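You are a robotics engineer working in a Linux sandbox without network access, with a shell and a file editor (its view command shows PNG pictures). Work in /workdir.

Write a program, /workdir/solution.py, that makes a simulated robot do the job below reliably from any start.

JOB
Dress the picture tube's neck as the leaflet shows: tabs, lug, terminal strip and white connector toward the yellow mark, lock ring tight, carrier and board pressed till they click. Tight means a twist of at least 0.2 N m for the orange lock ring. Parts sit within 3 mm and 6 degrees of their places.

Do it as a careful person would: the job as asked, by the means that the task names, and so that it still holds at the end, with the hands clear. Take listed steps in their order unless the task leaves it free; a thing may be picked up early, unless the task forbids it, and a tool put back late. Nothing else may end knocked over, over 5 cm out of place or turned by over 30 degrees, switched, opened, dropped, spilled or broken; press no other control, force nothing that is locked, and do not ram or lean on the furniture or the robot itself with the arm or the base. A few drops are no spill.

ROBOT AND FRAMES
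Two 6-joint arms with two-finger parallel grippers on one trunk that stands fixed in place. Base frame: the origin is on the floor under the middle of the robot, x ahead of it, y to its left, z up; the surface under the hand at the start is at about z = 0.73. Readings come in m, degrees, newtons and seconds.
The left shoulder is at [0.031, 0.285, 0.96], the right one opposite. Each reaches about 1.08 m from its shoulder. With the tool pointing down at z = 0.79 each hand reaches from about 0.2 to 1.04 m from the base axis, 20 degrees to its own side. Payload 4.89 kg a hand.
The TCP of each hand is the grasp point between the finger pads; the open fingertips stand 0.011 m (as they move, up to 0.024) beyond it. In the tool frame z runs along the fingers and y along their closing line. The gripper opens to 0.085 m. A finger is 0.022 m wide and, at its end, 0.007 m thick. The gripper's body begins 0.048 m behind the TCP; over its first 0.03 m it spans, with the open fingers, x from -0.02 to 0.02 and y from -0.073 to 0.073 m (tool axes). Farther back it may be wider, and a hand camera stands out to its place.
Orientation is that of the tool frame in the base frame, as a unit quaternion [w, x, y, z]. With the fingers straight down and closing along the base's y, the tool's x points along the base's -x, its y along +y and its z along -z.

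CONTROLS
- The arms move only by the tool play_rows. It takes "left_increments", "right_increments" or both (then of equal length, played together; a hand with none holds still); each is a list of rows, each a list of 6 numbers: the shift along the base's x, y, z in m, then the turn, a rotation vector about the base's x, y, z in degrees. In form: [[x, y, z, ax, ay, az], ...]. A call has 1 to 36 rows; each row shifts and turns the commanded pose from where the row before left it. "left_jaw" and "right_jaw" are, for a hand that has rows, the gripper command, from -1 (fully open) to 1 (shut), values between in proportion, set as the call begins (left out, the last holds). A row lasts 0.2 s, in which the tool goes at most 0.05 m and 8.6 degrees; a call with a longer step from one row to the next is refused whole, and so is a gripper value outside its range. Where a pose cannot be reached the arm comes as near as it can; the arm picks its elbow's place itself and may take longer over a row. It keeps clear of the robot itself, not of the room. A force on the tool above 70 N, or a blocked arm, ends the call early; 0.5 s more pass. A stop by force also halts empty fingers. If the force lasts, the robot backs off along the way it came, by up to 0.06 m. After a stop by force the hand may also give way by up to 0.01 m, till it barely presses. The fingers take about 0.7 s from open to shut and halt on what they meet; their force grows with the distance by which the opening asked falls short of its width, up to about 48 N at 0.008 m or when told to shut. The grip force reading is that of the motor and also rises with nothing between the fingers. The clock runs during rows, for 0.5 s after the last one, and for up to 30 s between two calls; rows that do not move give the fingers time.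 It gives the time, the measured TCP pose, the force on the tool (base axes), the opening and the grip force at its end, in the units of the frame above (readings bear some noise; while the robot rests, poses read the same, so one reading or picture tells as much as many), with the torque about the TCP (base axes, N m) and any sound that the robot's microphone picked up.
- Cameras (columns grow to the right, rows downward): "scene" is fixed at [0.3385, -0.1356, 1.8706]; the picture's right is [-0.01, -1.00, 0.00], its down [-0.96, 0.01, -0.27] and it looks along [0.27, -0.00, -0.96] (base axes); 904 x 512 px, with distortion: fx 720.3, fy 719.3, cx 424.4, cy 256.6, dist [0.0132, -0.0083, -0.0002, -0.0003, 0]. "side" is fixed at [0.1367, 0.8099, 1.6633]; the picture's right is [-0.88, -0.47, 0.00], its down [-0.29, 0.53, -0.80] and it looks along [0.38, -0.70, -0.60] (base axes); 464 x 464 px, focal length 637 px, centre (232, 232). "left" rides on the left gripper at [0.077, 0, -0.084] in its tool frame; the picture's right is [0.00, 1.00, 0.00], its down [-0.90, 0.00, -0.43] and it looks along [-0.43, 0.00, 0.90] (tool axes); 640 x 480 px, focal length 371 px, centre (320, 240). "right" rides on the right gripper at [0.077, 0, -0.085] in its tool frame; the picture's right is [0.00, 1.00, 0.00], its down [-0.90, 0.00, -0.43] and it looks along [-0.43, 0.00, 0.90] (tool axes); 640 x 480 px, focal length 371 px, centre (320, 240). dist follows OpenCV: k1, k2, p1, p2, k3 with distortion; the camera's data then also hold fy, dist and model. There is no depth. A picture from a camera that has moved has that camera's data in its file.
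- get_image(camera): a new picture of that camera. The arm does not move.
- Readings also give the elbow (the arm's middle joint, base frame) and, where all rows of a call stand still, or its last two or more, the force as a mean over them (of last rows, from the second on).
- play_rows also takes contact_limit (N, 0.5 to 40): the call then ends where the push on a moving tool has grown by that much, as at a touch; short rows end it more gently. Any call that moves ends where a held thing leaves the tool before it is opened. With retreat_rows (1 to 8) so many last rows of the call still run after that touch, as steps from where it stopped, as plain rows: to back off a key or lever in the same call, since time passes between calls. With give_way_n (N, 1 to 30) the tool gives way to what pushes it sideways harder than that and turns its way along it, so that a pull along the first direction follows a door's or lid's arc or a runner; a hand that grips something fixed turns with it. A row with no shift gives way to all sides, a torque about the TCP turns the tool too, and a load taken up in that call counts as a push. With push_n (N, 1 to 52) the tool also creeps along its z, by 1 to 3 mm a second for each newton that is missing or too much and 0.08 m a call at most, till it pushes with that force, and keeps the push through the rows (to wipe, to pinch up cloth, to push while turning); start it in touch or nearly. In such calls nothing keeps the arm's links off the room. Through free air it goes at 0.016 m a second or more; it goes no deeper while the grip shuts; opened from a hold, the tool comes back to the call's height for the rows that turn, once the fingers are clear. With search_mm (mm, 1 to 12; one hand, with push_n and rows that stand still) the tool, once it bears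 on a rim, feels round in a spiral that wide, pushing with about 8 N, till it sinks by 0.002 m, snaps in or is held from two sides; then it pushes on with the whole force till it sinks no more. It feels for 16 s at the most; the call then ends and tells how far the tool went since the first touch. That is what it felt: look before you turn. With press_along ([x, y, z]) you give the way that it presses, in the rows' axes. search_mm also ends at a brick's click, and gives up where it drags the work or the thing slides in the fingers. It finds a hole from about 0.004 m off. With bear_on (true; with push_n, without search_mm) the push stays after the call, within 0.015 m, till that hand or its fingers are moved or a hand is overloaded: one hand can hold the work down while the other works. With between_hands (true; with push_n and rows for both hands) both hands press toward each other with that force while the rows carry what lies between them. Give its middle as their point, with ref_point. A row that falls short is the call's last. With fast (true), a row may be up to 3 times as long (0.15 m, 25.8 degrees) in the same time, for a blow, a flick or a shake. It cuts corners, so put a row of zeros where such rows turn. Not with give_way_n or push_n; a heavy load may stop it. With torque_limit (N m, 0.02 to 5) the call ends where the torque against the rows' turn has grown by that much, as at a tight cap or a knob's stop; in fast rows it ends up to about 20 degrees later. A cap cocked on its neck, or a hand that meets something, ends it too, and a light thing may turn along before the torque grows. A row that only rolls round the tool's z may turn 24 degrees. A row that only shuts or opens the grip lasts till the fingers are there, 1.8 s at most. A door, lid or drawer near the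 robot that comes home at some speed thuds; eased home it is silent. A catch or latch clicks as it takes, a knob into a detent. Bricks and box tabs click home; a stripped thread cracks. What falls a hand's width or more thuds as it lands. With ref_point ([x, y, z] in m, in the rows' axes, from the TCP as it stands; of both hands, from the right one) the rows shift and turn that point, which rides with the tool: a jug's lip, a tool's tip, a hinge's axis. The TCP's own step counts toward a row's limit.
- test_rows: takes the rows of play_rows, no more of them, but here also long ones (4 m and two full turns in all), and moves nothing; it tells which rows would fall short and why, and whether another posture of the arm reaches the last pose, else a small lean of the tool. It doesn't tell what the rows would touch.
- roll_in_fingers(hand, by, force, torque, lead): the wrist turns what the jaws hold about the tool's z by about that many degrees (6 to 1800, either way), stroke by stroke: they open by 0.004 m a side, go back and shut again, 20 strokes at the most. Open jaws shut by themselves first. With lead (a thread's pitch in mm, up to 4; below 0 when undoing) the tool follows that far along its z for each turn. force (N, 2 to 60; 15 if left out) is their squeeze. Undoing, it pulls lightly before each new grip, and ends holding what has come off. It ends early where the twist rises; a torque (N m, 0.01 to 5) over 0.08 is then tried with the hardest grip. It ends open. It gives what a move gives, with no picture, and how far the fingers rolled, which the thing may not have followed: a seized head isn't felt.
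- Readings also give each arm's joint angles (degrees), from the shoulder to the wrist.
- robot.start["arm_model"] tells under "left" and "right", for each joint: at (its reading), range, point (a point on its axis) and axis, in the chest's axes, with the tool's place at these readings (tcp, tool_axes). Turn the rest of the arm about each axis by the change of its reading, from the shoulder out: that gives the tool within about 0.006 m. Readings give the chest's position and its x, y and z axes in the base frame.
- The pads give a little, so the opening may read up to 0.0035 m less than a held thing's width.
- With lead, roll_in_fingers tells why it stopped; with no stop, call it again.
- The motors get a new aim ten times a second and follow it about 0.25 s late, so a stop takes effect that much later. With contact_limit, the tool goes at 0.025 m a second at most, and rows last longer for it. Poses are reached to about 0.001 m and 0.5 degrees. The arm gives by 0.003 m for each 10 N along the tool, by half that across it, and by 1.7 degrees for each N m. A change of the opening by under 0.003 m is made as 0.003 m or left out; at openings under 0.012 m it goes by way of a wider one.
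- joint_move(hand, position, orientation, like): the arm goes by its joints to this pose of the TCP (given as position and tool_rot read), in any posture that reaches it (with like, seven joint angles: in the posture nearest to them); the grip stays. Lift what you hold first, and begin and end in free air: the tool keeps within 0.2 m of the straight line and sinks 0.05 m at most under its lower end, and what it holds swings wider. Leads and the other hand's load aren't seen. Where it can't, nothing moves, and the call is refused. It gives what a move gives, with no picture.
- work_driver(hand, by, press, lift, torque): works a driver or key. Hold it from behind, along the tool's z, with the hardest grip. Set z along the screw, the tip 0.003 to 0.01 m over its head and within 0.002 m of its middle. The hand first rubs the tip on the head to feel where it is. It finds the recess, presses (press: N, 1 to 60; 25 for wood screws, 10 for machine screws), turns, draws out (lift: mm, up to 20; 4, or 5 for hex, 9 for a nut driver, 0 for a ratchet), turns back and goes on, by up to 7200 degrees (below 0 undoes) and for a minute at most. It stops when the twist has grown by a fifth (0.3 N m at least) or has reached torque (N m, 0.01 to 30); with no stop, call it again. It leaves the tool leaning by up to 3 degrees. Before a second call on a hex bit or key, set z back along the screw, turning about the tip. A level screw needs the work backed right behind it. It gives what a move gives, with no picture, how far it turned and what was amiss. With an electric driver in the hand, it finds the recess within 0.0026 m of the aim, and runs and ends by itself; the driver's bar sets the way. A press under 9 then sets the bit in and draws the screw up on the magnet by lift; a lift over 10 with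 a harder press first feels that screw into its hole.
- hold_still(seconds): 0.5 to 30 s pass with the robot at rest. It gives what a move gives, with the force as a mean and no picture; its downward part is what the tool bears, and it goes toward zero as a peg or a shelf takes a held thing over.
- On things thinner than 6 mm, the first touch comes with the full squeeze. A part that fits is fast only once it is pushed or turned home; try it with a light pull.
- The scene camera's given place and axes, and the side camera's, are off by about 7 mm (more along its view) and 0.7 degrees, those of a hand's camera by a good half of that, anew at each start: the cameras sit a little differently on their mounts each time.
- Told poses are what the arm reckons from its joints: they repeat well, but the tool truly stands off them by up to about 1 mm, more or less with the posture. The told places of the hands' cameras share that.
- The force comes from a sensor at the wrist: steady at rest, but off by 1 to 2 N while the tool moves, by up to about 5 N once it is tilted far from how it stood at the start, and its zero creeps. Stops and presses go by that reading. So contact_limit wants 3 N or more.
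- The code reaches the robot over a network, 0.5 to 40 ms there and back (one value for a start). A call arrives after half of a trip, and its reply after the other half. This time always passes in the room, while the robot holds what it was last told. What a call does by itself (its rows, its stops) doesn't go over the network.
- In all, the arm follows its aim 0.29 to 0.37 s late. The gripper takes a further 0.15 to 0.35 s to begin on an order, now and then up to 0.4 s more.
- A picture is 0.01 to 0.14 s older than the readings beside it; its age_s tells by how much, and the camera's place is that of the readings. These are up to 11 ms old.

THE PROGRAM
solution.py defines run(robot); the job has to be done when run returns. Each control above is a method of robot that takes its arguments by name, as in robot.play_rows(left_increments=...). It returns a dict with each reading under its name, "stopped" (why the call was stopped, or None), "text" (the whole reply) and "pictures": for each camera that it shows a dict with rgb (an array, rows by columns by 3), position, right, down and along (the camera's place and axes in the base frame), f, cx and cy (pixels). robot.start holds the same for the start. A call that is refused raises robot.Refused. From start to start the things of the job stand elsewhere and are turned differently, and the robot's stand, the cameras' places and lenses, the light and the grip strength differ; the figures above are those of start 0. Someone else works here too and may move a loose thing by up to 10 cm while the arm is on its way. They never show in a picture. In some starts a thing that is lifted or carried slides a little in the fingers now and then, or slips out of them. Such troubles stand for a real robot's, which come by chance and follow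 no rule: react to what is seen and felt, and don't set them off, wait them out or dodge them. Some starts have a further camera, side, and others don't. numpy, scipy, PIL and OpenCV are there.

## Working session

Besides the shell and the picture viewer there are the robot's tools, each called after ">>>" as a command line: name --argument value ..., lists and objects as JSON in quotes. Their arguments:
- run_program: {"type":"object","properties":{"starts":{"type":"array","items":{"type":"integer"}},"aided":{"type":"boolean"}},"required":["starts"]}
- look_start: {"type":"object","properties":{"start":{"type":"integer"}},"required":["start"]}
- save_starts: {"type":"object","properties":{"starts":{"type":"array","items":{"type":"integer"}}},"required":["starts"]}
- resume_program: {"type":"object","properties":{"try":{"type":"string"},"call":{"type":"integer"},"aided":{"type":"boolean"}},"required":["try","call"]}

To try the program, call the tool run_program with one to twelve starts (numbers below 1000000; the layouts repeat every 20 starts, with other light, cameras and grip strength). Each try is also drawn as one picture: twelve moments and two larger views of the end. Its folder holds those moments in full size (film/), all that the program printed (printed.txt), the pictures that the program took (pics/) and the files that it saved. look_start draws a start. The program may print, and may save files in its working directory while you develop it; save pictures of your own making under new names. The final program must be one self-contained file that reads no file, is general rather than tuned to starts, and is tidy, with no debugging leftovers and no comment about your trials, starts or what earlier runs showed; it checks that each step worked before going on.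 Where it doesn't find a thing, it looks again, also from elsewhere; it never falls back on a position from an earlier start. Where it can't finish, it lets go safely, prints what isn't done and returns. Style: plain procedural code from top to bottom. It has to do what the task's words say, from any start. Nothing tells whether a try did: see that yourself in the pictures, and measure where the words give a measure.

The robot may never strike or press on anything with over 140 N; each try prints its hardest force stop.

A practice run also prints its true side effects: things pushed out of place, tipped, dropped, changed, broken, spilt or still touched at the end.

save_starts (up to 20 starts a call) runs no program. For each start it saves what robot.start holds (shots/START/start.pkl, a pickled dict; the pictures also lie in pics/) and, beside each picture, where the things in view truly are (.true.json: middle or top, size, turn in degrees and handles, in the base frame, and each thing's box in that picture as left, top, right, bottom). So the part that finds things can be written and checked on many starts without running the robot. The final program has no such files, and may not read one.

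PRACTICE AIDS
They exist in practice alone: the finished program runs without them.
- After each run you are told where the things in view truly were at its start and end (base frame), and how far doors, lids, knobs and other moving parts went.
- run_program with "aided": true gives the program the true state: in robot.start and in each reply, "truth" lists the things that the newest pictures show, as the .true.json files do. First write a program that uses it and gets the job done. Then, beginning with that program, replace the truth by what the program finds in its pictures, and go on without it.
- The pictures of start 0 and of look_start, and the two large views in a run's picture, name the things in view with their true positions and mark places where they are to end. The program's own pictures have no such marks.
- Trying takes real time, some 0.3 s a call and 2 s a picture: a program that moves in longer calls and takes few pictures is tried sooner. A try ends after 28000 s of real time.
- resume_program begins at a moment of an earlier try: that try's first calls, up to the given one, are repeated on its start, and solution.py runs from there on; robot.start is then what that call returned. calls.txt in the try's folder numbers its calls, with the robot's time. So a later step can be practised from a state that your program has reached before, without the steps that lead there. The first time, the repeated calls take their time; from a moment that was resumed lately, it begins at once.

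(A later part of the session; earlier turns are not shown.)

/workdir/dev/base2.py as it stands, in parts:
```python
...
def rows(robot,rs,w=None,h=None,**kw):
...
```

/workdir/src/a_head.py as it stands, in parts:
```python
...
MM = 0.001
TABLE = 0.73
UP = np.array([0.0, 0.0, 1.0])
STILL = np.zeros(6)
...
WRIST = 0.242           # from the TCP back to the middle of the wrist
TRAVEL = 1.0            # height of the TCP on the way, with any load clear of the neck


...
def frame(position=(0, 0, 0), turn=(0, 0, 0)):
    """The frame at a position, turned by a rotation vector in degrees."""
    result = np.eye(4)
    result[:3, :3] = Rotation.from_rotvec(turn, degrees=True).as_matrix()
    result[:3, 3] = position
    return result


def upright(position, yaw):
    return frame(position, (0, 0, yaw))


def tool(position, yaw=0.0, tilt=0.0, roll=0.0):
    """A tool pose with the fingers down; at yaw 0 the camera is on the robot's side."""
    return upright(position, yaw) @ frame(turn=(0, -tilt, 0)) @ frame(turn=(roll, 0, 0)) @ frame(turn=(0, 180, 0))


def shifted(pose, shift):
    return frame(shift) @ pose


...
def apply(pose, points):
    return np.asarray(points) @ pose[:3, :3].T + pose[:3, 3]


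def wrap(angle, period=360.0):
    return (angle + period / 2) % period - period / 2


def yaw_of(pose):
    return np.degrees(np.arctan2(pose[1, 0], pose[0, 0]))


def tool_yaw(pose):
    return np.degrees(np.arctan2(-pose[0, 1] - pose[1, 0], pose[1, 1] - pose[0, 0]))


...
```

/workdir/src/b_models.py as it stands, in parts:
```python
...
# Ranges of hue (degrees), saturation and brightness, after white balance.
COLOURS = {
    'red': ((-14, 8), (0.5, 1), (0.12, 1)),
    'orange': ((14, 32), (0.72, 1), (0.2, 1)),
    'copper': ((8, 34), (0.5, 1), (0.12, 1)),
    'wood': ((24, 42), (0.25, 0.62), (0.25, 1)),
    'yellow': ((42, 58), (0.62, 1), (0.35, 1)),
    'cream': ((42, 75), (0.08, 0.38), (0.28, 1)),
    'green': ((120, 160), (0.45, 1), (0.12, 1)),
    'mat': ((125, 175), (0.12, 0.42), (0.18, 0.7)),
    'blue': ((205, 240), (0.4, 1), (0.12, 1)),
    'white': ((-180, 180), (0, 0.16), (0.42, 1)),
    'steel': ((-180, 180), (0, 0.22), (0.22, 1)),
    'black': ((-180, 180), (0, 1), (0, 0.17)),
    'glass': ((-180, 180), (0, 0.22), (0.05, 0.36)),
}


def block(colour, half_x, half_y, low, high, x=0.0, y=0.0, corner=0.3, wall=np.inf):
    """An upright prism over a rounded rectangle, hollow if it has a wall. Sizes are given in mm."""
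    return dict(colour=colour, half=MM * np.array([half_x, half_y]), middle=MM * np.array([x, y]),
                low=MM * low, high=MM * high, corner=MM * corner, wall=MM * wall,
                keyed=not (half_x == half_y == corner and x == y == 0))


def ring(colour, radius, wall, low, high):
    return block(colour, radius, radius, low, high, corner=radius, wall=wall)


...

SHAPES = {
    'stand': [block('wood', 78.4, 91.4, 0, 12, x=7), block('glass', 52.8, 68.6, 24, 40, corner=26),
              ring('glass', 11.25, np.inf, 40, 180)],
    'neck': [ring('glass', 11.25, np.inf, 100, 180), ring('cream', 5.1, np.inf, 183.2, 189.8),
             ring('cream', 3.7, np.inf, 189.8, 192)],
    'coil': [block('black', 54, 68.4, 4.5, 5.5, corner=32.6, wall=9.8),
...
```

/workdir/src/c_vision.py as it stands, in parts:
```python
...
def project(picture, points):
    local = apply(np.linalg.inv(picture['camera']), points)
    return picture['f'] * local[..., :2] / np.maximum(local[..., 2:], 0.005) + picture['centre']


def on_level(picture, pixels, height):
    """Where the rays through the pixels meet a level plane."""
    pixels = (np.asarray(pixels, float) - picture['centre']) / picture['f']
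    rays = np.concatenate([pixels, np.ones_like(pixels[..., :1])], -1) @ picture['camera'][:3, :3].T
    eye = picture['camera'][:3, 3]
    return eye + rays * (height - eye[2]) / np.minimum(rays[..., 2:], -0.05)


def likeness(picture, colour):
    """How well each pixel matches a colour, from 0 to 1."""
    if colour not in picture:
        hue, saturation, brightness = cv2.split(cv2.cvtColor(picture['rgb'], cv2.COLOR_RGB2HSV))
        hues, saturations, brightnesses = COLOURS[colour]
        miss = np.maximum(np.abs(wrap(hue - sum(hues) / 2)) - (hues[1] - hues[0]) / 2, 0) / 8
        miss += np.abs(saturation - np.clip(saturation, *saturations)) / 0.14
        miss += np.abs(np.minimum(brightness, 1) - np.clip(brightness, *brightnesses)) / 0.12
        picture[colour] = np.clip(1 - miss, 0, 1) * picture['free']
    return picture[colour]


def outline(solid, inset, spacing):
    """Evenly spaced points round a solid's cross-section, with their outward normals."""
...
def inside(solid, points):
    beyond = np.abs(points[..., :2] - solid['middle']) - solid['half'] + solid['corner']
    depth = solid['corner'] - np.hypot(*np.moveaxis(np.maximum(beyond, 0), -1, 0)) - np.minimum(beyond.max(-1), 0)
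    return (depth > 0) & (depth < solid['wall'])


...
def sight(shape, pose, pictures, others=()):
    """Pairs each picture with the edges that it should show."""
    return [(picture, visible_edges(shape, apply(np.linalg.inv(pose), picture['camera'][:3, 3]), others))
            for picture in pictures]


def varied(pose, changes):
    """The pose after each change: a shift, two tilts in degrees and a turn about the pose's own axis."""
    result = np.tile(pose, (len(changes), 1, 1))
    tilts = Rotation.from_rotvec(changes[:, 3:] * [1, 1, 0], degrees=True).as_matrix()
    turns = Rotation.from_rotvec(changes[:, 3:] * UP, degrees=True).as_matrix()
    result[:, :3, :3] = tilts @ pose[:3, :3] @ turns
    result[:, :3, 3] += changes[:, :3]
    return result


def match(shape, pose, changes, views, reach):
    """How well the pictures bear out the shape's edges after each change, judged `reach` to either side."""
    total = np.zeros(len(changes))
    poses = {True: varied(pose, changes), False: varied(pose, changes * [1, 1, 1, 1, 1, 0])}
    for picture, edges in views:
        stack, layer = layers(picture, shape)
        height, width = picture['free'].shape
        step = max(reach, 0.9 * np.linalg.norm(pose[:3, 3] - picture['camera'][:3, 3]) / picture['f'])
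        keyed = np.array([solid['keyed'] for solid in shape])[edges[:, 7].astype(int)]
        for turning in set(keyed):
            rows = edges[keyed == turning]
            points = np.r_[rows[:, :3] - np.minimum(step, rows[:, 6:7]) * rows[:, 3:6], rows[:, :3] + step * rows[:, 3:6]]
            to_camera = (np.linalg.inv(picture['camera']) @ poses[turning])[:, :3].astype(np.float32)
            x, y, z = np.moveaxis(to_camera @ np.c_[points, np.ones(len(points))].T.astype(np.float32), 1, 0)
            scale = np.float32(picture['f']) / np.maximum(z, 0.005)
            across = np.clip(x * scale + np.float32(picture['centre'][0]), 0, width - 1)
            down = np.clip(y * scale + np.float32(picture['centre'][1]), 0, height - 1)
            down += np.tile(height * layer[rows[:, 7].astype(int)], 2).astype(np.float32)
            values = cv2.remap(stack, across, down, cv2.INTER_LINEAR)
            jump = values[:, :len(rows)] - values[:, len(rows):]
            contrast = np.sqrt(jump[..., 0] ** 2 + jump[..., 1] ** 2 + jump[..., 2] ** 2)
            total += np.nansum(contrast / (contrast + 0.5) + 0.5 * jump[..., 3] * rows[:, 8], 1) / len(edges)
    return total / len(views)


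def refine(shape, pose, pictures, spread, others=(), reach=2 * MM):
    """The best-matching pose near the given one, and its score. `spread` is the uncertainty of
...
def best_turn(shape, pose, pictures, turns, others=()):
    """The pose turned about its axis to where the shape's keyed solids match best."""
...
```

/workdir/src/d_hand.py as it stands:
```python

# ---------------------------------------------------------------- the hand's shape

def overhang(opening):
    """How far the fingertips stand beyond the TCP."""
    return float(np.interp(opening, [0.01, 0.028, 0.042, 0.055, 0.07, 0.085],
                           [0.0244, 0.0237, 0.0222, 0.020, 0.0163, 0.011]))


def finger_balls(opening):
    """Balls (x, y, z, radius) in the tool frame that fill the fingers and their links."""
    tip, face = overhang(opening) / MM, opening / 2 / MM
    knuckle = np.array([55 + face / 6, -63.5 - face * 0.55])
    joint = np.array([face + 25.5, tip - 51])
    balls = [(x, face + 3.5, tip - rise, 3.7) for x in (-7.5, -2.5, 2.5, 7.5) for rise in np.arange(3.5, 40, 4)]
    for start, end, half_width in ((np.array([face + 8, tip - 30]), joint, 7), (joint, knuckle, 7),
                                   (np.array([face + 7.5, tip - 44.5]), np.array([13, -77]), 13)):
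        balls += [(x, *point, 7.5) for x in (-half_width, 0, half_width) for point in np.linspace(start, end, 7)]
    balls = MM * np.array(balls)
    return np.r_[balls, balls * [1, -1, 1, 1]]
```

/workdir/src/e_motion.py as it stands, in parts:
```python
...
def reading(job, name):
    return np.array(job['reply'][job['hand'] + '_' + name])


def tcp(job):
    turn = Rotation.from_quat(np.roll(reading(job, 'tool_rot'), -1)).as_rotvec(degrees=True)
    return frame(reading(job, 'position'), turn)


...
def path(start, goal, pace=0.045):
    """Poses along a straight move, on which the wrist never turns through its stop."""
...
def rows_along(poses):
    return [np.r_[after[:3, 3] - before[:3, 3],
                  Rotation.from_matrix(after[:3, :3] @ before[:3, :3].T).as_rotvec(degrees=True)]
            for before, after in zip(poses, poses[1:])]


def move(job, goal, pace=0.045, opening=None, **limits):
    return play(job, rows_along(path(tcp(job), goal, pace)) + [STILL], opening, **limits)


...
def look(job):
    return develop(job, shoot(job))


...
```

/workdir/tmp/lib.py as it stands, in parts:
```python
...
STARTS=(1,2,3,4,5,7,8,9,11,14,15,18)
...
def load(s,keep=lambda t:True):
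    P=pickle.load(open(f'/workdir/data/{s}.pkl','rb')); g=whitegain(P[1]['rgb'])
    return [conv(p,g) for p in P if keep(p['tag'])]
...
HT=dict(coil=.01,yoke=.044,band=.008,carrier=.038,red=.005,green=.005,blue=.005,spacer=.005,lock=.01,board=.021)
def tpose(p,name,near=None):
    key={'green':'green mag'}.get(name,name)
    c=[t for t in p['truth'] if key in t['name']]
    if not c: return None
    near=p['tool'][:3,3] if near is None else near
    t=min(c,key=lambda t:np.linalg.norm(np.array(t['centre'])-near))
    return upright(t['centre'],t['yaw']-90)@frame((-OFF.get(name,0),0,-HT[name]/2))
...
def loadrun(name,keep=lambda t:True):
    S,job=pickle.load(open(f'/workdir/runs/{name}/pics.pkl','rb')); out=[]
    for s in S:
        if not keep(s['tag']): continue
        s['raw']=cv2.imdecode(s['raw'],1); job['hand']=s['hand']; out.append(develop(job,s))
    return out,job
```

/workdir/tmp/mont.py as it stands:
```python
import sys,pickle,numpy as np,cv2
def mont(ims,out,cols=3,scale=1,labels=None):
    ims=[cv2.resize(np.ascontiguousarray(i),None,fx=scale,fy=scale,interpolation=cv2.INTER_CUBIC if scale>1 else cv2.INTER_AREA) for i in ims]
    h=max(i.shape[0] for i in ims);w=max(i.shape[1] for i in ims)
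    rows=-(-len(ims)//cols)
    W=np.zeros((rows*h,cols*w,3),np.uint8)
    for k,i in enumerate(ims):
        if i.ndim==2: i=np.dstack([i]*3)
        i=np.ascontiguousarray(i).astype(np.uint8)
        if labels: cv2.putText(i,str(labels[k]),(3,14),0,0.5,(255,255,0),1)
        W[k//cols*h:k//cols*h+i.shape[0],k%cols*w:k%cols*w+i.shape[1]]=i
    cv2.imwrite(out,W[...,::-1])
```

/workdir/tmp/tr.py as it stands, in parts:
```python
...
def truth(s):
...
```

```bash
cd /workdir && python - <<'E'
s=open('/workdir/src/b_models.py').read()
i=s.index("COLOURS = {"); j=s.index("def block")
s=s[:i]+'''COLOURS = {
    'red': ((-6, 8), (0.5, 1), (0.12, 1)),
    'orange': ((20, 28), (0.68, 1), (0.15, 1)),
    'copper': ((15, 28), (0.48, 1), (0.3, 1)),
    'wood': ((29, 39), (0.3, 0.55), (0.2, 1)),
    'yellow': ((44, 53), (0.6, 1), (0.3, 1)),
    'cream': ((46, 62), (0.11, 0.28), (0.3, 1)),
    'green': ((126, 147), (0.4, 1), (0.14, 1)),
    'mat': ((128, 160), (0.16, 0.32), (0.18, 1)),
    'blue': ((214, 230), (0.45, 1), (0.12, 1)),
    'white': ((-180, 180), (0, 0.07), (0.42, 1)),
    'steel': ((-180, 180), (0, 0.14), (0.33, 1)),
    'black': ((-180, 180), (0, 1), (0, 0.16)),
    'glass': ((-180, 180), (0, 0.12), (0, 0.3)),
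}


'''+s[j:]
s=s.replace("""SHAPES = {
""","""SHAPES = {
    'leaflet': [block('white', 151.5, 210, -1, 0, x=-151.5)],
""")
open('/workdir/src/b_models.py','w').write(s)
s=open('/workdir/src/c_vision.py').read()
s=s.replace("""/ 0.14
        miss += np.abs(np.minimum(brightness, 1) - np.clip(brightness, *brightnesses)) / 0.12
""","""/ 0.1
        miss += np.abs(np.log(np.clip(brightness, 0.01, 1) / np.clip(brightness, 0.01, None).clip(*brightnesses))) / 0.45
""")
s=s.replace('''"""The pose after each change: a shift, two tilts in degrees and a turn about the pose's own axis."""''','''"""The pose after each change: a shift, then two tilts and a turn about the pose's own axes, in degrees."""''')
s=s.replace("tilts @ pose[:3, :3] @ turns","pose[:3, :3] @ tilts @ turns")
open('/workdir/src/c_vision.py','w').write(s)
E
cat > src/f_scene.py <<'E'

# ---------------------------------------------------------------- finding things

CELL = 2 * MM
PLAN = np.stack(np.meshgrid(np.arange(0.3, 1.1, CELL), np.arange(-0.8, 0.5, CELL), indexing='ij'), -1)
SLANT = frame(turn=(0, 61, 0))      # of the leaflet's face


def from_above(picture, image, height):
    """An image of the picture's size, laid onto the floor plan at a height."""
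    pixels = project(picture, np.dstack([PLAN, np.full(PLAN.shape[:2], height)]))
    return cv2.remap(image.astype(np.float32), pixels.astype(np.float32), None, cv2.INTER_LINEAR)


def off_leaflet(job, picture):
    """A mask of the pixels that show neither the fingers nor the leaflet with its drawings."""
    face = apply(job['leaflet'] @ SLANT, np.c_[outline(SHAPES['leaflet'][0], 0.004, 0.01)[0], np.zeros(96)])
    face = face[apply(np.linalg.inv(picture['camera']), face)[:, 2] > 0.02]
    mask = picture['free'].astype(np.float32)
    if len(face):
        cv2.fillConvexPoly(mask, cv2.convexHull(project(picture, face).astype(np.int32)), 0)
    return mask


def showing(pictures, point):
    result = []
    for picture in pictures:
        across, down = project(picture, point)
        height, width = picture['free'].shape
        if 15 < across < width - 15 and 15 < down < height - 15 and picture['free'][int(down), int(across)]:
            result.append(picture)
    return result


def find_tube(pictures):
    """The tube's frame on the table, from the yellow mark and the stand that it lies on; None if unseen."""
    shape, best = SHAPES['stand'], (0.2, None)
    for picture in pictures:
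        yellow = from_above(picture, likeness(picture, 'yellow'), TABLE + 0.012) > 0.4
        count, labels = cv2.connectedComponents(yellow.astype(np.uint8))
        for blob in (PLAN[labels == label] for label in range(1, count)):
            if 180 < len(blob) * (CELL / MM) ** 2 < 600:
                for yaw in range(-180, 180, 5):
                    pose = upright((*blob.mean(0), TABLE), yaw) @ frame((-0.067, 0, 0))
                    score = match(shape, pose, STILL[None], sight(shape, pose, [picture]), 6 * MM)[0]
                    if score > best[0]:
                        best = score, pose, picture
    if best[0] < 0.45:
        return None
    return refine(shape, best[1], [best[2]], [2 * MM, 2 * MM, 0, 0, 0, 2])[0]


def find_bench(pictures):
    """The lowest and the highest corner (x, y) of the green bench top."""
    mat = np.max([from_above(picture, likeness(picture, 'mat'), TABLE) for picture in pictures], 0)
    mat = cv2.morphologyEx((cv2.blur(mat, (3, 3)) > 0.5).astype(np.uint8), cv2.MORPH_OPEN, np.ones((5, 5)))
    _, labels, stats, _ = cv2.connectedComponentsWithStats(mat)
    large = 1 + np.flatnonzero(stats[1:, cv2.CC_STAT_AREA] > 0.1 * stats[1:, cv2.CC_STAT_AREA].max())
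    return np.percentile(PLAN[np.isin(labels, large)], [0.3, 99.7], axis=0)


def find_leaflet(job, pictures):
    """The frame at the middle of the leaflet's lower edge, x toward its reader."""
    shape = SHAPES['leaflet']
    pose = upright((*job['bench'].mean(0), TABLE), yaw_of(job['tube']))
    for step, count, turn in ((0.016, 16, 8), (0.006, 4, 3), (0.002, 4, 1)):
        offsets = step * np.arange(-count, count + 1)
        changes = np.array([(x, y, 0, 0, 0, 0) for x in offsets for y in offsets])
        trials = [pose @ upright((0, 0, 0), turn * k) for k in range(-2, 3)]
        scores = np.array([match(shape, trial @ SLANT, changes, sight(shape, trial @ SLANT, pictures), step) for trial in trials])
        which, where = np.unravel_index(scores.argmax(), scores.shape)
        pose = shifted(trials[which], changes[where, :3])
    return pose


def find_woodwork(job, pictures):
    """Points on the tops of the peg boards and of the somewhat higher rails."""
    masks = [off_leaflet(job, picture) for picture in pictures]
    votes = sum(from_above(picture, (likeness(picture, 'wood') - 0.35) * mask, TABLE + 0.01)
                for picture, mask in zip(pictures, masks))
    wood = (votes > 0) & np.all((PLAN > job['bench'][0]) & (PLAN < job['bench'][1]), -1)
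    wood = cv2.morphologyEx(wood.astype(np.uint8), cv2.MORPH_OPEN, np.ones((3, 3)))
    broad = cv2.dilate(cv2.erode(wood, np.ones((11, 11))), np.ones((17, 17)))
    return np.c_[PLAN[wood > 0], TABLE + np.where(broad[wood > 0], 0.008, 0.012)]


def hints(job, name, picture):
    """Places where a picture shows a patch with the colour and outline of a part's main solid."""
    solid = SHAPES[name][0]
    level = TABLE + 0.011 + solid['high']
    patch = from_above(picture, likeness(picture, solid['colour']) * off_leaflet(job, picture), level)
    span = np.arange(-1, 1.001, 1 / round(np.linalg.norm(solid['half']) / CELL + 4))
    cells = np.stack(np.meshgrid(span, span, [0], indexing='ij'), -1)[:, :, 0] * CELL * (len(span) // 2)
    yaws = np.arange(0, 180, 12 if solid['keyed'] else 180)
    responses = []
    for yaw in yaws:
        body = inside(solid, apply(upright((0, 0, 0), -yaw), cells)).astype(np.float32)
        around = cv2.dilate(body, np.ones((9, 9))) - cv2.dilate(body, np.ones((3, 3)))
        responses.append(cv2.filter2D(patch, -1, body / body.sum() - around / around.sum()))
    response = np.max(responses, 0)
    peaks = np.argwhere((response == cv2.dilate(response, np.ones((21, 21)))) & (response > 0.12))
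    for row, column in sorted(peaks, key=lambda peak: -response[tuple(peak)])[:4]:
        pixel = project(picture, np.r_[PLAN[row, column], level])
        yaw = yaws[np.argmax([each[row, column] for each in responses])]
        yield response[row, column], [upright(on_level(picture, pixel, TABLE + rest + solid['high']) - solid['high'] * UP, yaw)
                                      for rest in ((0.006,) if name == 'coil' else (0.022, 0.008, 0.0))]


def fit_part(name, pose, pictures, depth):
    """Fits a part whose turn is unknown. Returns its pose and score."""
    shape = SHAPES[name]
    body = [solid for solid in shape if solid is shape[0] or not solid['keyed']]
    tilt = 3 if name == 'coil' else 0
    pose = refine(body, pose, pictures, [2.5 * MM, 2.5 * MM, depth, tilt, tilt, 4], reach=3.5 * MM)[0]
    if name != 'coil':
        pose = best_turn(shape, pose, pictures, range(0, 360, 90 if name == 'board' else 12))
    return refine(shape, pose, pictures, [0.3 * MM, 0.3 * MM, depth / 5, 0, 0, 1.5], reach=0.5 * MM)


def find_parts(job, name, pictures, guesses=()):
    """The poses and scores of what looks like a loose part of that name, best first."""
    trials = [[guess] for guess in guesses]
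    trials += [poses for _, poses in sorted((hint for picture in pictures for hint in hints(job, name, picture)),
                                            key=lambda hint: -hint[0])]
    found, tried = [], []
    for poses in trials:
        if len(tried) > 5 or any(np.linalg.norm(pose[:2, 3] - other) < 0.012 for pose in poses for other in tried):
            continue
        results = []
        for pose in poses:
            views = showing(pictures, apply(pose, SHAPES[name][0]['high'] * UP))
            views = sorted(views, key=lambda view: np.linalg.norm(view['camera'][:3, 3] - pose[:3, 3]))[:3]
            if views:
                results.append(fit_part(name, pose, views, 1.5 * MM if len(views) > 1 else 0))
        if results:
            pose, score = max(results, key=lambda result: result[1])
            if score > FOUND or len(poses) > 1:
                tried.append(pose[:2, 3])
            found.append((pose, score))
    found.sort(key=lambda result: -result[1])
    return [(pose, score) for index, (pose, score) in enumerate(found)
            if all(np.linalg.norm(pose[:2, 3] - other[:2, 3]) > 0.025 for other, _ in found[:index])]

FOUND=0.4
E
cat > /tmp/v.py <<'E'
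exec(open('/workdir/tmp/lib.py').read())
from tr import truth
import time
for s in range(20):
    S=pickle.load(open(f'/workdir/shots/{s}/start.pkl','rb'))
    class R:
        def get_image(self,camera): return S
    job=dict(robot=R(),reply=S,hand='right',cameras={})
    ax=np.array(truth(s)['orange lock ring']['centre'][:2])+[.081,.248]
    t=time.time(); p=look(job); T=find_tube([p]); job['hand']='left'; q=look(job); T2=find_tube([q])
    print(s,((T[:2,3]-ax)*1000).round(),round(yaw_of(T),1),T2 is not None,(find_bench([p,q])-ax).round(3).ravel(),round(time.time()-t,1))
E
python /tmp/v.py
cat > tmp/t_find.py <<'E'
exec(open('/workdir/tmp/lib.py').read())
import time
for s in sys.argv[1:]:
    P=loadrun(s,lambda t:t.startswith('cal'))[0][:6] if '_' in s else load(int(s),lambda t:t=='cal')[:3]
    job={}; t=time.time()
    job['tube']=find_tube(P[:2]); job['bench']=find_bench(P); job['leaflet']=find_leaflet(job,P); w=find_woodwork(job,P)
    print(s,(job['leaflet'][:2,3]-job['tube'][:2,3]).round(3),round(yaw_of(job['leaflet']),1),round(time.time()-t,1))
    tr=dict(truth=sum((p['truth'] for p in P),[]))
    for n in HT:
        t=time.time(); F=find_parts(job,n,P)
        if not F: print('  ',n,'none'); continue
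        T=tpose(tr,n,F[0][0][:3,3])
        print('  %-8s'%n,((F[0][0][:3,3]-T[:3,3])*1000).round().astype(int),round(wrap(yaw_of(F[0][0])-yaw_of(T),180 if n=='coil' else 360)) if n not in('carrier','spacer','lock') else '',[round(float(x[1]),2) for x in F[:3]],round(time.time()-t,1))
E
python tmp/t_find.py 015_start9 11 3
```

```text
0 [4. 1.] 179.5 True [-0.16  -0.449  0.318  0.349] 0.9
1 [ 4. -3.] 179.7 True [-0.162 -0.443  0.314  0.341] 0.9
2 [-3.  0.] -179.8 True [-0.166 -0.449  0.312  0.349] 0.6
3 [-3. -9.] -179.9 True [-0.166 -0.451  0.312  0.347] 0.6
4 [4. 1.] 179.4 True [-0.162 -0.445  0.314  0.357] 0.6
5 [ 0. -5.] 179.5 True [-0.162 -0.445  0.316  0.351] 0.6
6 [4. 1.] 180.0 False [-0.168 -0.451  0.32   0.349] 0.6
7 [ 2. -1.] 179.4 True [-0.162 -0.447  0.308  0.353] 0.6
8 [ 2. -0.] 179.8 True [-0.162 -0.441  0.314  0.353] 0.6
9 [-2. -7.] 179.7 True [-0.164 -0.449  0.314  0.351] 0.6
10 [4. 4.] -179.9 True [-0.16  -0.443  0.314  0.353] 0.6
11 [-10.  -2.] -179.8 False [-0.172 -0.447  0.322  0.347] 0.6
12 [-2.  1.] 179.9 True [-0.166 -0.447  0.31   0.351] 0.6
13 [5. 3.] -179.9 True [-0.166 -0.445  0.314  0.355] 0.6
14 [-8.  9.] 179.9 True [-0.172 -0.443  0.312  0.353] 0.8
15 [-3. -1.] 179.5 True [-0.166 -0.453  0.31   0.349] 0.6
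16 [-2. -5.] 179.8 True [-0.166 -0.453  0.312  0.359] 1.3
17 [-5.  2.] 180.0 True [-0.168 -0.445  0.306  0.349] 0.6
18 [ 6. -0.] -179.9 True [-0.162 -0.453  0.322  0.351] 0.6
19 [-4. -4.] 179.5 True [-0.168 -0.451  0.314  0.343] 0.6
015_start9 [0.118 0.045] -179.9 0.9
  coil     [ 0 -1  2] -1 [0.64, 0.24, 0.23] 3.4
  yoke     [ 1 -2  1] -1 [0.62, 0.16] 4.0
  band     [ 1 -2  1] 0 [0.99, 0.56, 0.55] 1.9
  carrier  [ 1 -1 -1]  [0.65, 0.43, 0.23] 1.9
  red      [ 0 -1  1] 0 [0.77, 0.32, 0.3] 2.3
  green    [ 1 -2  0] -1 [0.62, 0.34, 0.29] 1.6
  blue     [ 0 -2  1] 0 [0.81, 0.35, 0.34] 1.6
  spacer   [ 0 -1  2]  [1.01, 0.97, 0.57] 1.0
  lock     [ 1 -2 -1]  [0.74, 0.41, 0.2] 1.3
  board    [ 0 -1  2] -1 [0.69, 0.32] 1.5
11 [0.096 0.015] -179.8 0.7
  coil     [1 0 0] 0 [0.64, 0.25, 0.25] 1.5
  yoke     [1 0 0] -2 [0.58, 0.15] 1.9
  band     [0 0 0] -1 [0.75, 0.53, 0.5] 1.8
  carrier  [ 0  1 -1]  [0.58, 0.37, 0.22] 1.4
  red      [0 0 0] -1 [0.64, 0.26, 0.26] 1.1
  green    [-1  1 -1] 1 [0.55, 0.31, 0.3] 1.1
  blue     [0 0 0] 0 [0.76, 0.32, 0.32] 1.4
  spacer   [0 0 2]  [0.91, 0.85, 0.51] 1.1
  lock     [ 0 -1 -2]  [0.71] 0.2
  board    [-4 -2  3] 0 [0.45, 0.27] 1.0
3 [0.12  0.046] 179.9 0.7
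  coil     [1 0 0] 1 [0.56, 0.24, 0.22] 1.4
  yoke     [0 0 0] -2 [0.68, 0.25, 0.19] 4.7
  band     [ 1  0 -1] 0 [1.0, 0.57, 0.55] 1.9
  carrier  [ 0  0 -1]  [0.7, 0.23, 0.15] 1.2
  red      [0 0 0] -1 [0.75, 0.31, 0.3] 1.1
  green    [ 0  1 -1] 1 [0.63, 0.34, 0.3] 1.1
  blue     [0 0 0] 0 [0.83, 0.35, 0.34] 0.8
  spacer   [0 0 0]  [0.98, 0.9, 0.53] 0.9
  lock     [ 1 -1 -2]  [0.76, 0.4] 0.4
  board    [0 0 0] 0 [0.69, 0.33] 1.0
```

```bash
cd /workdir && python - <<'E'
s=open('/workdir/src/c_vision.py').read()
s=s.replace("def match(shape, pose, changes, views, reach):","def match(shape, pose, changes, views, reach, weights=(1.0, 0.5)):")
s=s.replace('''judged `reach` to either side."""''','''judged `reach` to either side.
    The weights are those of any contrast across an edge and of the right colour ending there."""''')
s=s.replace("np.nansum(contrast / (contrast + 0.5) + 0.5 * jump[..., 3] * rows[:, 8], 1)","np.nansum(weights[0] * contrast / (contrast + 0.5) + weights[1] * jump[..., 3] * rows[:, 8], 1)")
s+='''
def belief(shape, pose, pictures, others=()):
    """From 0 to 1: how surely the shape is there. Both its edges and its colours have to be seen."""
    views = sight(shape, pose, pictures, others)
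    edges, colours = (match(shape, pose, STILL[None], views, MM, weights)[0] for weights in ((1, 0), (0, 1)))
    return float(np.sqrt(edges * max(colours, 0)))

'''
open('/workdir/src/c_vision.py','w').write(s)
s=open('/workdir/src/f_scene.py').read()
s=s.replace("""    return refine(shape, pose, pictures, [0.3 * MM, 0.3 * MM, depth / 5, 0, 0, 1.5], reach=0.5 * MM)
""","""    pose = refine(shape, pose, pictures, [0.3 * MM, 0.3 * MM, depth / 5, 0, 0, 1.5], reach=0.5 * MM)[0]
    return pose, belief(shape, pose, pictures)
""")
open('/workdir/src/f_scene.py','w').write(s)
E
cat > tmp/t_find2.py <<'E'
exec(open('/workdir/tmp/lib.py').read())
from collections import defaultdict
O=defaultdict(list)
for s in STARTS:
    P=load(s,lambda t:t=='cal')[:3]
    job={}; job['tube']=find_tube(P[:2]); job['bench']=find_bench(P); job['leaflet']=find_leaflet(job,P)
    tr=dict(truth=sum((p['truth'] for p in P),[]))
    for n in HT:
        F=find_parts(job,n,P); T=tpose(tr,n,F[0][0][:3,3]); k=1+(n=='spacer')
        O[n].append((np.linalg.norm(F[0][0][:3,3]-T[:3,3])*1000,abs(wrap(yaw_of(F[0][0])-yaw_of(T),180 if n=='coil' else 360))*(n not in('carrier','spacer','lock')),F[k-1][1],F[k][1] if len(F)>k else 0))
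for n in O: a=np.array(O[n]); print(n,'err',a[:,0].max().round(1),'yaw',a[:,1].max().round(1),'true min',np.sort(a[:,2])[:3].round(2),'false max',a[:,3].max().round(2))
E
cat > tmp/t_hand.py <<'E'
exec(open('/workdir/tmp/lib.py').read())
from collections import defaultdict
O=defaultdict(list)
for s in STARTS:
    for p in load(s,lambda t:t.split()[-1] in('gripped','lifted','over','down','end')):
        n,k=p['tag'].split()[0],p['tag'].split()[-1]; sh=SHAPES[n]
        T=tpose(p,n)
        if T is None or np.linalg.norm(T[:2,3]-p['tool'][:2,3])>.01 or (k!='end' and p['tool'][2,3]-T[2,3]>.08):
            if k!='gripped': print('lost',s,n,k,round(belief(sh,p['tool']@H,[p]),2))
            continue
        if k=='gripped':
            F,sc=refine(sh,T,[p],[.001,.001,.0005,0,0,2],reach=.001); H=np.linalg.inv(p['tool'])@F; T0=np.linalg.inv(p['tool'])@T
        else:
            G=p['tool']@H if k!='end' else upright(T[:3,3],180)
            oth=[ring('glass',11.25,np.inf,-20,(.91-G[2,3])*1000)] if k in('down','end') and n!='board' else []
            F,_=refine([x for x in sh if x is sh[0] or not x['keyed']],G,[p],[0,0,.001,0,0,1],oth,reach=.001)
            if n!='board': F=best_turn(sh,F,[p],(-24,-12,0,12,24),oth)
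            F,sc=refine(sh,F,[p],[.0003,.0003,.0003,0,0,1],oth,reach=.0005)
            d=(np.linalg.inv(p['tool'])@F)[:3,3]-(np.linalg.inv(p['tool'])@G)[:3,3]
            ye=wrap(yaw_of(F)-yaw_of(T))*(n not in('carrier','spacer','lock')); slide=wrap(yaw_of(T)-yaw_of(p['tool']@T0))
            O[n,k].append((*d*1000,ye,belief(sh,F,[p],oth)))
            if k=='over' and (abs(slide)>3 or np.abs(d).max()>.001): print(s,n,k,(d*1000).round(1),'slide',round(slide),'yawerr',round(ye,1))
for k in sorted(O): a=np.array(O[k]); print(*k,'mean',a[:,:3].mean(0).round(1),'sd',a[:,:3].std(0).round(1),'yaw',np.sort(np.abs(a[:,3]))[-2:].round(1),'belief',a[:,4].min().round(2))
E
(python tmp/t_find2.py > /tmp/o1 2>&1 &) ; python tmp/t_hand.py; sleep 120; cat /tmp/o1
```

```text
1 carrier over [ 0.8  0.3 -1.2] slide 9 yawerr -0.0
1 spacer over [ 0.9  0.3 -1.4] slide 0 yawerr -0.0
1 spacer over [ 0.9  0.2 -1.3] slide 0 yawerr -0.0
1 lock over [-1.4 -0.3  2.7] slide 0 yawerr -0.0
1 board over [0.3 0.4 1.3] slide 0 yawerr -3.4
2 band over [ 0.3  0.5 -1.2] slide 0 yawerr 0.8
2 green over [0.2 0.  0.1] slide -6 yawerr 0.1
2 lock over [-1.   0.1  1.8] slide 0 yawerr -0.0
2 board over [-0.4 -0.3  1.1] slide 0 yawerr -0.4
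lost 3 yoke lifted 0.01
lost 3 yoke over 0.0
3 band over [ 0.5  0.8 -0.7] slide -10 yawerr 1.2
3 green over [ 0.9  0.2 -0.9] slide -11 yawerr 0.1
3 spacer over [ 0.4  0.2 -1. ] slide 0 yawerr -0.0
3 blue over [ 0.3  0.2 -0.4] slide -6 yawerr 1.3
3 lock over [-1.   0.5  1.3] slide 0 yawerr -0.0
lost 3 board over 0.0
4 yoke over [ 0.8  0.5 -1. ] slide 0 yawerr 0.4
4 spacer over [ 0.9 -0.4 -1.4] slide 0 yawerr 0.0
4 lock over [-1.2 -0.3  1.5] slide 0 yawerr 0.0
5 yoke over [-0.4  0.3  1.2] slide 5 yawerr -0.3
5 spacer over [ 0.7  0.3 -1.3] slide 0 yawerr 0.0
5 blue over [-0.5  0.   1.4] slide 0 yawerr -1.2
5 lock over [-1.7 -0.1  2.2] slide 0 yawerr -0.0
7 yoke over [-0.   0.2  0.7] slide 5 yawerr -0.2
7 spacer over [ 0.8  0.3 -1.2] slide 0 yawerr -0.0
7 lock over [-0.9 -0.2  1.4] slide 0 yawerr 0.0
8 spacer over [ 1.   0.2 -1.4] slide 0 yawerr -0.0
8 lock over [-1.4  0.4  2.1] slide 0 yawerr 0.0
9 yoke over [ 0.1 -0.2 -1.1] slide 0 yawerr -0.3
9 lock over [-0.7 -0.4  1.4] slide 0 yawerr -0.0
11 band over [ 0.7  0.5 -2.3] slide 0 yawerr 1.8
11 lock over [-1.2 -0.4  2. ] slide 0 yawerr -0.0
14 band over [ 1.2 -0.  -1.8] slide -11 yawerr 0.4
14 lock over [-1.6  0.2  2.2] slide 13 yawerr -0.0
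lost 14 board lifted 0.0
lost 14 board over 0.0
15 green over [ 0.1 -0.3 -0.1] slide -8 yawerr -0.4
15 lock over [-1.3 -0.2  1.6] slide 0 yawerr 0.0
18 spacer over [ 0.5  0.3 -1.1] slide 0 yawerr -0.0
18 blue over [ 0.4 -0.   0.7] slide -11 yawerr 0.8
18 lock over [-1.1 -0.3  1.9] slide 12 yawerr -0.0
18 board over [-1.  -0.1  3.3] slide 1 yawerr -0.5
band down mean [-0.7  0.4  1.4] sd [0.4 0.2 1. ] yaw [1.6 1.7] belief 0.32
band end mean [ 0.3  0.3 -1.2] sd [0.4 0.5 2.1] yaw [1.4 1.5] belief 0.36
band lifted mean [ 0.3  0.1 -0.4] sd [0.3 0.2 0.4] yaw [0.8 0.8] belief 0.39
band over mean [ 0.3  0.4 -0.7] sd [0.4 0.2 0.7] yaw [1.2 1.8] belief 0.32
blue down mean [-0.6  0.2  1. ] sd [0.4 0.3 0.8] yaw [0.5 0.5] belief 0.53
blue end mean [ 0.2  0.3 -1. ] sd [0.4 0.5 0.8] yaw [0.5 0.5] belief 0.62
blue lifted mean [ 0.1  0.2 -0.5] sd [0.4 0.2 0.3] yaw [0.4 0.4] belief 0.56
blue over mean [0.1 0.1 0.1] sd [0.3 0.2 0.6] yaw [1.7 1.7] belief 0.54
board down mean [-0.  -0.2  1.1] sd [0.5 0.2 1.3] yaw [0.5 4.9] belief 0.38
board end mean [-0.8  0.4  0.2] sd [0.4 0.6 0.8] yaw [0.4 0.5] belief 0.7
board lifted mean [-0.5 -0.1  0.7] sd [0.5 0.3 0.5] yaw [0.5 3.3] belief 0.3
board over mean [-0.1 -0.1  1.2] sd [0.6 0.3 1.5] yaw [0.8 3.4] belief 0.39
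carrier down mean [ 0.3 -0.  -0.3] sd [0.4 0.3 0.7] yaw [0. 0.] belief 0.17
carrier end mean [ 0.4  0.1 -1.7] sd [0.5 0.5 0.6] yaw [0. 0.] belief 0.34
carrier lifted mean [-0.1  0.1  0.2] sd [0.3 0.3 0.3] yaw [0. 0.] belief 0.25
carrier over mean [ 0.  -0.   0.3] sd [0.4 0.2 0.5] yaw [0. 0.] belief 0.27
green down mean [-0.3  0.   0.4] sd [0.4 0.2 0.6] yaw [0.5 0.7] belief 0.48
green end mean [-0.2  0.1 -1.1] sd [0.3 0.4 1.1] yaw [0.5 1.1] belief 0.59
green lifted mean [ 0.2  0.2 -0.7] sd [0.3 0.2 0.2] yaw [1.1 1.2] belief 0.47
green over mean [ 0.3 -0.1 -0.3] sd [0.3 0.3 0.3] yaw [1.  1.1] belief 0.52
lock down mean [-1.1  0.1  1.9] sd [0.4 0.2 0.4] yaw [0. 0.] belief 0.48
lock end mean [-0.5  0.2  1.1] sd [0.3 0.4 0.5] yaw [0. 0.] belief 0.6
lock lifted mean [-0.6  0.2  0.4] sd [0.3 0.3 0.8] yaw [0. 0.] belief 0.45
lock over mean [-1.2 -0.1  1.8] sd [0.3 0.3 0.4] yaw [0. 0.] belief 0.44
red down mean [ 0.2 -0.2  0.4] sd [0.5 0.3 0.8] yaw [0.8 0.9] belief 0.46
red end mean [ 0.3  0.1 -1.1] sd [0.4 0.5 0.6] yaw [0.7 0.7] belief 0.54
red lifted mean [-0.5 -0.1  0.5] sd [0.4 0.2 0.4] yaw [0.7 0.7] belief 0.51
red over mean [-0. -0. -0.] sd [0.4 0.2 0.4] yaw [1.2 1.4] belief 0.52
spacer down mean [-0.6  0.1  1.1] sd [0.5 0.2 0.8] yaw [0. 0.] belief 0.26
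spacer end mean [ 0.5  0.2 -1.6] sd [0.4 0.6 0.8] yaw [0. 0.] belief 0.51
spacer lifted mean [ 0.5  0.2 -0.9] sd [0.4 0.2 0.5] yaw [0. 0.] belief 0.31
spacer over mean [ 0.4  0.1 -0.8] sd [0.3 0.2 0.4] yaw [0. 0.] belief 0.0
yoke down mean [ 0.5  0.3 -1. ] sd [0.4 0.2 1.3] yaw [0.6 0.7] belief 0.3
yoke end mean [ 0.3  0.4 -0.7] sd [0.3 0.5 0.8] yaw [0.8 1. ] belief 0.37
yoke lifted mean [-0.1  0.1  0.3] sd [0.3 0.3 0.7] yaw [0.4 0.6] belief 0.25
yoke over mean [ 0.3  0.3 -0.3] sd [0.4 0.2 0.7] yaw [0.5 0.6] belief 0.33
```

```bash
cat /tmp/o1; cd /workdir && cat >> src/d_hand.py <<'E'

def hand_balls(opening):
    """Balls that fill the whole hand: fingers, palm, body, wrist, camera and cable box."""
    rest = [(x, y, -63, 15) for x in (-5, 5) for y in (-22, 0, 22)]
    rest += [(0, 0, z, 43) for z in (-108, -135, -165, -200)]
    rest += [(0, 0, -242, 62), (84, 0, -97, 24), (55, 0, -110, 14), (-52, 0, -120, 20)]
    return np.r_[finger_balls(opening), MM * np.array(rest)]

E
cat > src/g_plan.py <<'E'

# ---------------------------------------------------------------- keeping clear of things

def surface(shape, pose):
    """Points on the sides and tops of a shape's solids."""
    points = []
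    for solid in shape:
        ticks = [np.linspace(-half, half, 2 + int(half / 0.002)) * 0.99 for half in solid['half']]
        top = solid['middle'] + np.stack(np.meshgrid(*ticks), -1).reshape(-1, 2)
        top, rim = top[inside(solid, top)], outline(solid, 0, 0.004)[0]
        points.append(np.c_[top, np.full(len(top), solid['high'])])
        points += [np.c_[rim, np.full(len(rim), z)] for z in np.arange(solid['high'], solid['low'] - MM, -0.004)]
    return apply(pose, np.concatenate(points))


def map_obstacles(job, wanted=None):
    """Notes what stands in the way, each with the margin to keep, leaving out the wanted part."""
    tent = np.r_[np.linspace((0, 0), (-0.147, 0.266), 60), np.linspace((-0.147, 0.266), (-0.193, 0), 30)]
    leaflet = apply(job['leaflet'], [(x, y, z) for x, z in tent for y in np.linspace(-0.21, 0.21, 85)])
    tall = [surface(BARE_TUBE + DRESSING * (job['done'] > 1), job['tube'])]
    tall += [surface(PEG, upright((*place, TABLE), 0)) for place in job['pegs']
             if wanted is None or np.linalg.norm(place - wanted['pose'][:2, 3]) > 0.008]
    tall += [surface(SHAPES[part['name']], part['pose']) for part in job['loose'] if part is not wanted]
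    job['obstacles'] = [(cKDTree(leaflet), 4 * MM), (cKDTree(np.concatenate(tall)), MM), (cKDTree(job['woodwork']), 0)]


def clearance(job, poses, balls):
    """The least room, up to 2 cm, between the hand at these poses and the things and walls around."""
    middles = np.concatenate([apply(pose, balls[:, :3]) for pose in poses])
    radii = np.tile(balls[:, 3], len(poses))
    gaps = [np.min(tree.query(middles, distance_upper_bound=0.09)[0] - radii) - margin for tree, margin in job['obstacles']]
    gaps.append(job['bench'][1, 0] - np.max(middles[:, 0] + radii))
    gaps.append(min(apply(pose, -WRIST * UP)[1] for pose in poses) - job['bench'][0, 1] - FOREARM)
    return min(0.02, *gaps)


def reachable(job, poses):
    rows = [row.tolist() for row in rows_along([tcp(job), tool(poses[0][:3, 3]), *poses])]
    return 'fall short' not in job['robot'].test_rows(**{job['hand'] + '_increments': rows})['text']


def raised(pose, height):
    return shifted(pose, max(height - pose[2, 3], 0) * UP)


def travel(job, goal, opening=None, load=None):
    """Goes up, across and down, no higher than it takes to stay clear. Tells whether it arrived."""
    start = tcp(job)
    balls = hand_balls(max(reading(job, 'gripper_width'), opening or 0))
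    if load is not None:
        points = surface(SHAPES[load['name']], load['hold'])[::5]
        balls = np.r_[balls, np.c_[points, np.full(len(points), 0.008)]]
    lowest = TABLE + 0.07 + np.max(balls[:, 2] + balls[:, 3])
    for height in np.arange(lowest, 1.1, 0.02):
        if clearance(job, path(raised(start, height), raised(goal, height), 0.012), balls) > 0.007:
            break
    if height > start[2, 3] and move(job, raised(start, height), 0.025):
        return False
    if move(job, raised(goal, height), opening=opening):
        return False
    return height <= goal[2, 3] or not move(job, goal, 0.025)


def vantage(job, point, yaws, opening):
    """The lowest clear pose of the hand over a point, at one of the yaws; None if there is none."""
    place = np.array([point[0], max(point[1], job['bench'][0, 1] + FOREARM + 0.009), point[2]])
    for rise in np.arange(0, 0.26, 0.02):
        for back in (0, 0.03, 0.06):
            for yaw in yaws:
                pose = tool(place + [-back, 0, rise], yaw)
                if (YAWS[0] <= yaw <= YAWS[1] and clearance(job, column(pose), hand_balls(opening)) > 0.008
                        and reachable(job, [pose])):
                    return pose
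    return None


def column(pose):
    return [shifted(pose, rise * UP) for rise in (0, 0.012, 0.03, 0.05, 0.075, 0.1, 0.13)]


# ---------------------------------------------------------------- choosing a grip

def coil_grips(part):
    """Pinches of the coil's rod, all round it and leaning a little, as deep as the table allows."""
    points, normals = outline(SHAPES['coil'][0], 0.005, 0.008)
    tips = np.array([(x, y, overhang(0.01)) for x in (-0.011, 0.011) for y in (-0.018, 0.018)])
    for point, normal in zip(points, normals):
        for side in (-90, 90):
            for tilt in (0, -12, 12, -24, 24):
                for roll in (0, -7, 7):
                    grip = tool((*point, 0.005), np.degrees(np.arctan2(normal[1], normal[0])) + side, tilt, roll)
                    grip = grip @ frame((0, 0, 0.006 - overhang(0.01)))
                    lift = max(TABLE + 0.7 * MM - apply(part['pose'] @ grip, tips)[:, 2].min(), 0)
                    if lift < 2.5 * MM + 0.008 * np.sin(np.radians(abs(tilt))):
                        yield abs(tilt) / 24 + abs(roll) / 20 + lift / (3 * MM), shifted(grip, lift * UP), 0.022


def grips(part):
    """Ways to take a part: (cost, tool pose in the part's frame, opening on the approach)."""
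    if part['name'] == 'coil':
        return list(coil_grips(part))
    width, tips = GRIPS[part['name']]
    turns = {'board': (0, -90, 90, 180), 'yoke': range(-60, 61, 15), 'band': range(-45, 46, 15)}.get(
        part['name'], range(-45, 46, 15) if is_keyed(part) else range(-180, 180, 15))
    return [(abs(turn) / 60 * is_keyed(part) + (spare < 0.016), tool((0, 0, tips + overhang(width)), 180 + turn), width + spare)
            for turn in turns for spare in (0.016, 0.008)]


def is_keyed(part):
    return any(solid['keyed'] for solid in SHAPES[part['name']])


def seats(job, part, grip):
    """The poses in which the part may end on the tube."""
    seat = job['tube'] @ frame(part['seat'] * UP)
    if part['name'] == 'coil':
        return [seat, seat @ upright((0, 0, 0), 180)]
    return [seat @ upright((0, 0, 0), LEAD.get(part['name'], 0) if is_keyed(part) else 180 - tool_yaw(grip))]


def plan_grip(job, part, to_seat=True):
    """The best grip that the working hand can make where the part lies and, if asked, at its seat."""
    options = []
    for cost, grip, opening in grips(part):
        for seat in seats(job, part, grip) if to_seat else [part['pose']]:
            poses = [part['pose'] @ grip, seat @ grip]
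            yaws = np.array([tool_yaw(pose) for pose in poses])
            if np.all((yaws > YAWS[0]) & (yaws < YAWS[1])):
                options.append((cost + np.abs(yaws).sum() / 300 + 5 * poses[0][0, 3], grip, opening, seat))
    options.sort(key=lambda option: option[0])
    best = None
    for cost, grip, opening, seat in options:
        if best is not None and cost >= best['cost']:
            break
        pose, balls = part['pose'] @ grip, hand_balls(opening)
        poses = column(pose) + column(seat @ grip) * (part['name'] == 'coil')
        room = clearance(job, poses[::7], balls)
        room = clearance(job, poses, balls) if room > 0 else room
        cost += max(0.005 - room, 0) / MM
        if room > 0 and (best is None or cost < best['cost']) and reachable(job, [shifted(pose, 0.13 * UP), pose]):
            best = dict(cost=cost, grip=grip, opening=opening, seat=seat)
    return best

E
python - <<'E'
s=open('/workdir/src/b_models.py').read()
s+='''BARE_TUBE = SHAPES['stand'][:2] + [ring('glass', 11.5, np.inf, 40, 192), ring('glass', 24, np.inf, 60, 84),
                                   block('glass', 36, 48, 40, 60, corner=24)]
BARE_TUBE += [block('steel', 8, 8, 12, 34, x=x, y=y, corner=6) for x in (-58, 58) for y in (-73, 73)]
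DRESSING = [ring('black', 34, np.inf, 80, 204)]
PEG = [ring('wood', 16, np.inf, 8, 22), ring('wood', 12, np.inf, 22, 30)]

# The leaflet's order, with the height of each part's seat over the table.
STEPS = [('coil', 0.043), ('yoke', 0.081), ('band', 0.115), ('carrier', 0.126), ('red', 0.1295), ('spacer', 0.1345),
         ('green', 0.1395), ('spacer', 0.1445), ('blue', 0.1495), ('lock', 0.1545), ('board', 0.182)]
NECK = 0.192
# Where the fingers hold a part: its width there, and the height of the fingertips over its underside.
GRIPS = {'coil': (0.010, 0), 'yoke': (0.0265, 0.038), 'band': (0.0325, 0.004), 'carrier': (0.027, 0.006),
         'red': (0.041, 0.0012), 'green': (0.041, 0.0012), 'blue': (0.041, 0.0012), 'spacer': (0.039, 0.0012),
         'lock': (0.044, 0.005), 'board': (0.048, 0.0092)}
# Tightening drags the magnet rings clockwise, so they are set this many degrees ahead.
LEAD = {'red': 1.5, 'green': 1.5, 'blue': 2.5}

'''
open('/workdir/src/b_models.py','w').write(s)
s=open('/workdir/src/a_head.py').read()
s=s.replace("""TRAVEL = 1.0            # height of the TCP on the way, with any load clear of the neck
""","""FOREARM = 0.172         # room that the right forearm needs between the wrist and the bench's edge at the wall
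YAWS = (-130, 140)      # the wrist's safe range
FOUND = 0.3             # belief from which a part counts as seen
""")
open('/workdir/src/a_head.py','w').write(s)
s=open('/workdir/src/f_scene.py').read()
s=s.replace("FOUND=0.4\n","")
open('/workdir/src/f_scene.py','w').write(s)
E
```

```text
coil err 2.6 yaw 0.8 true min [0.31 0.32 0.32] false max 0.14
yoke err 9.0 yaw 3.7 true min [0.29 0.31 0.33] false max 0.06
band err 2.2 yaw 1.9 true min [0.5  0.53 0.55] false max 0.34
carrier err 2.2 yaw 0.0 true min [0.28 0.29 0.29] false max 0.15
red err 2.2 yaw 1.0 true min [0.44 0.44 0.45] false max 0.2
green err 1.8 yaw 1.3 true min [0.34 0.34 0.35] false max 0.2
blue err 2.1 yaw 0.7 true min [0.51 0.52 0.52] false max 0.22
spacer err 2.2 yaw 0.0 true min [0.58 0.58 0.58] false max 0.33
lock err 2.7 yaw 0.0 true min [0.48 0.48 0.49] false max 0.15
board err 5.3 yaw 1.5 true min [0.3  0.33 0.37] false max 0.18
```

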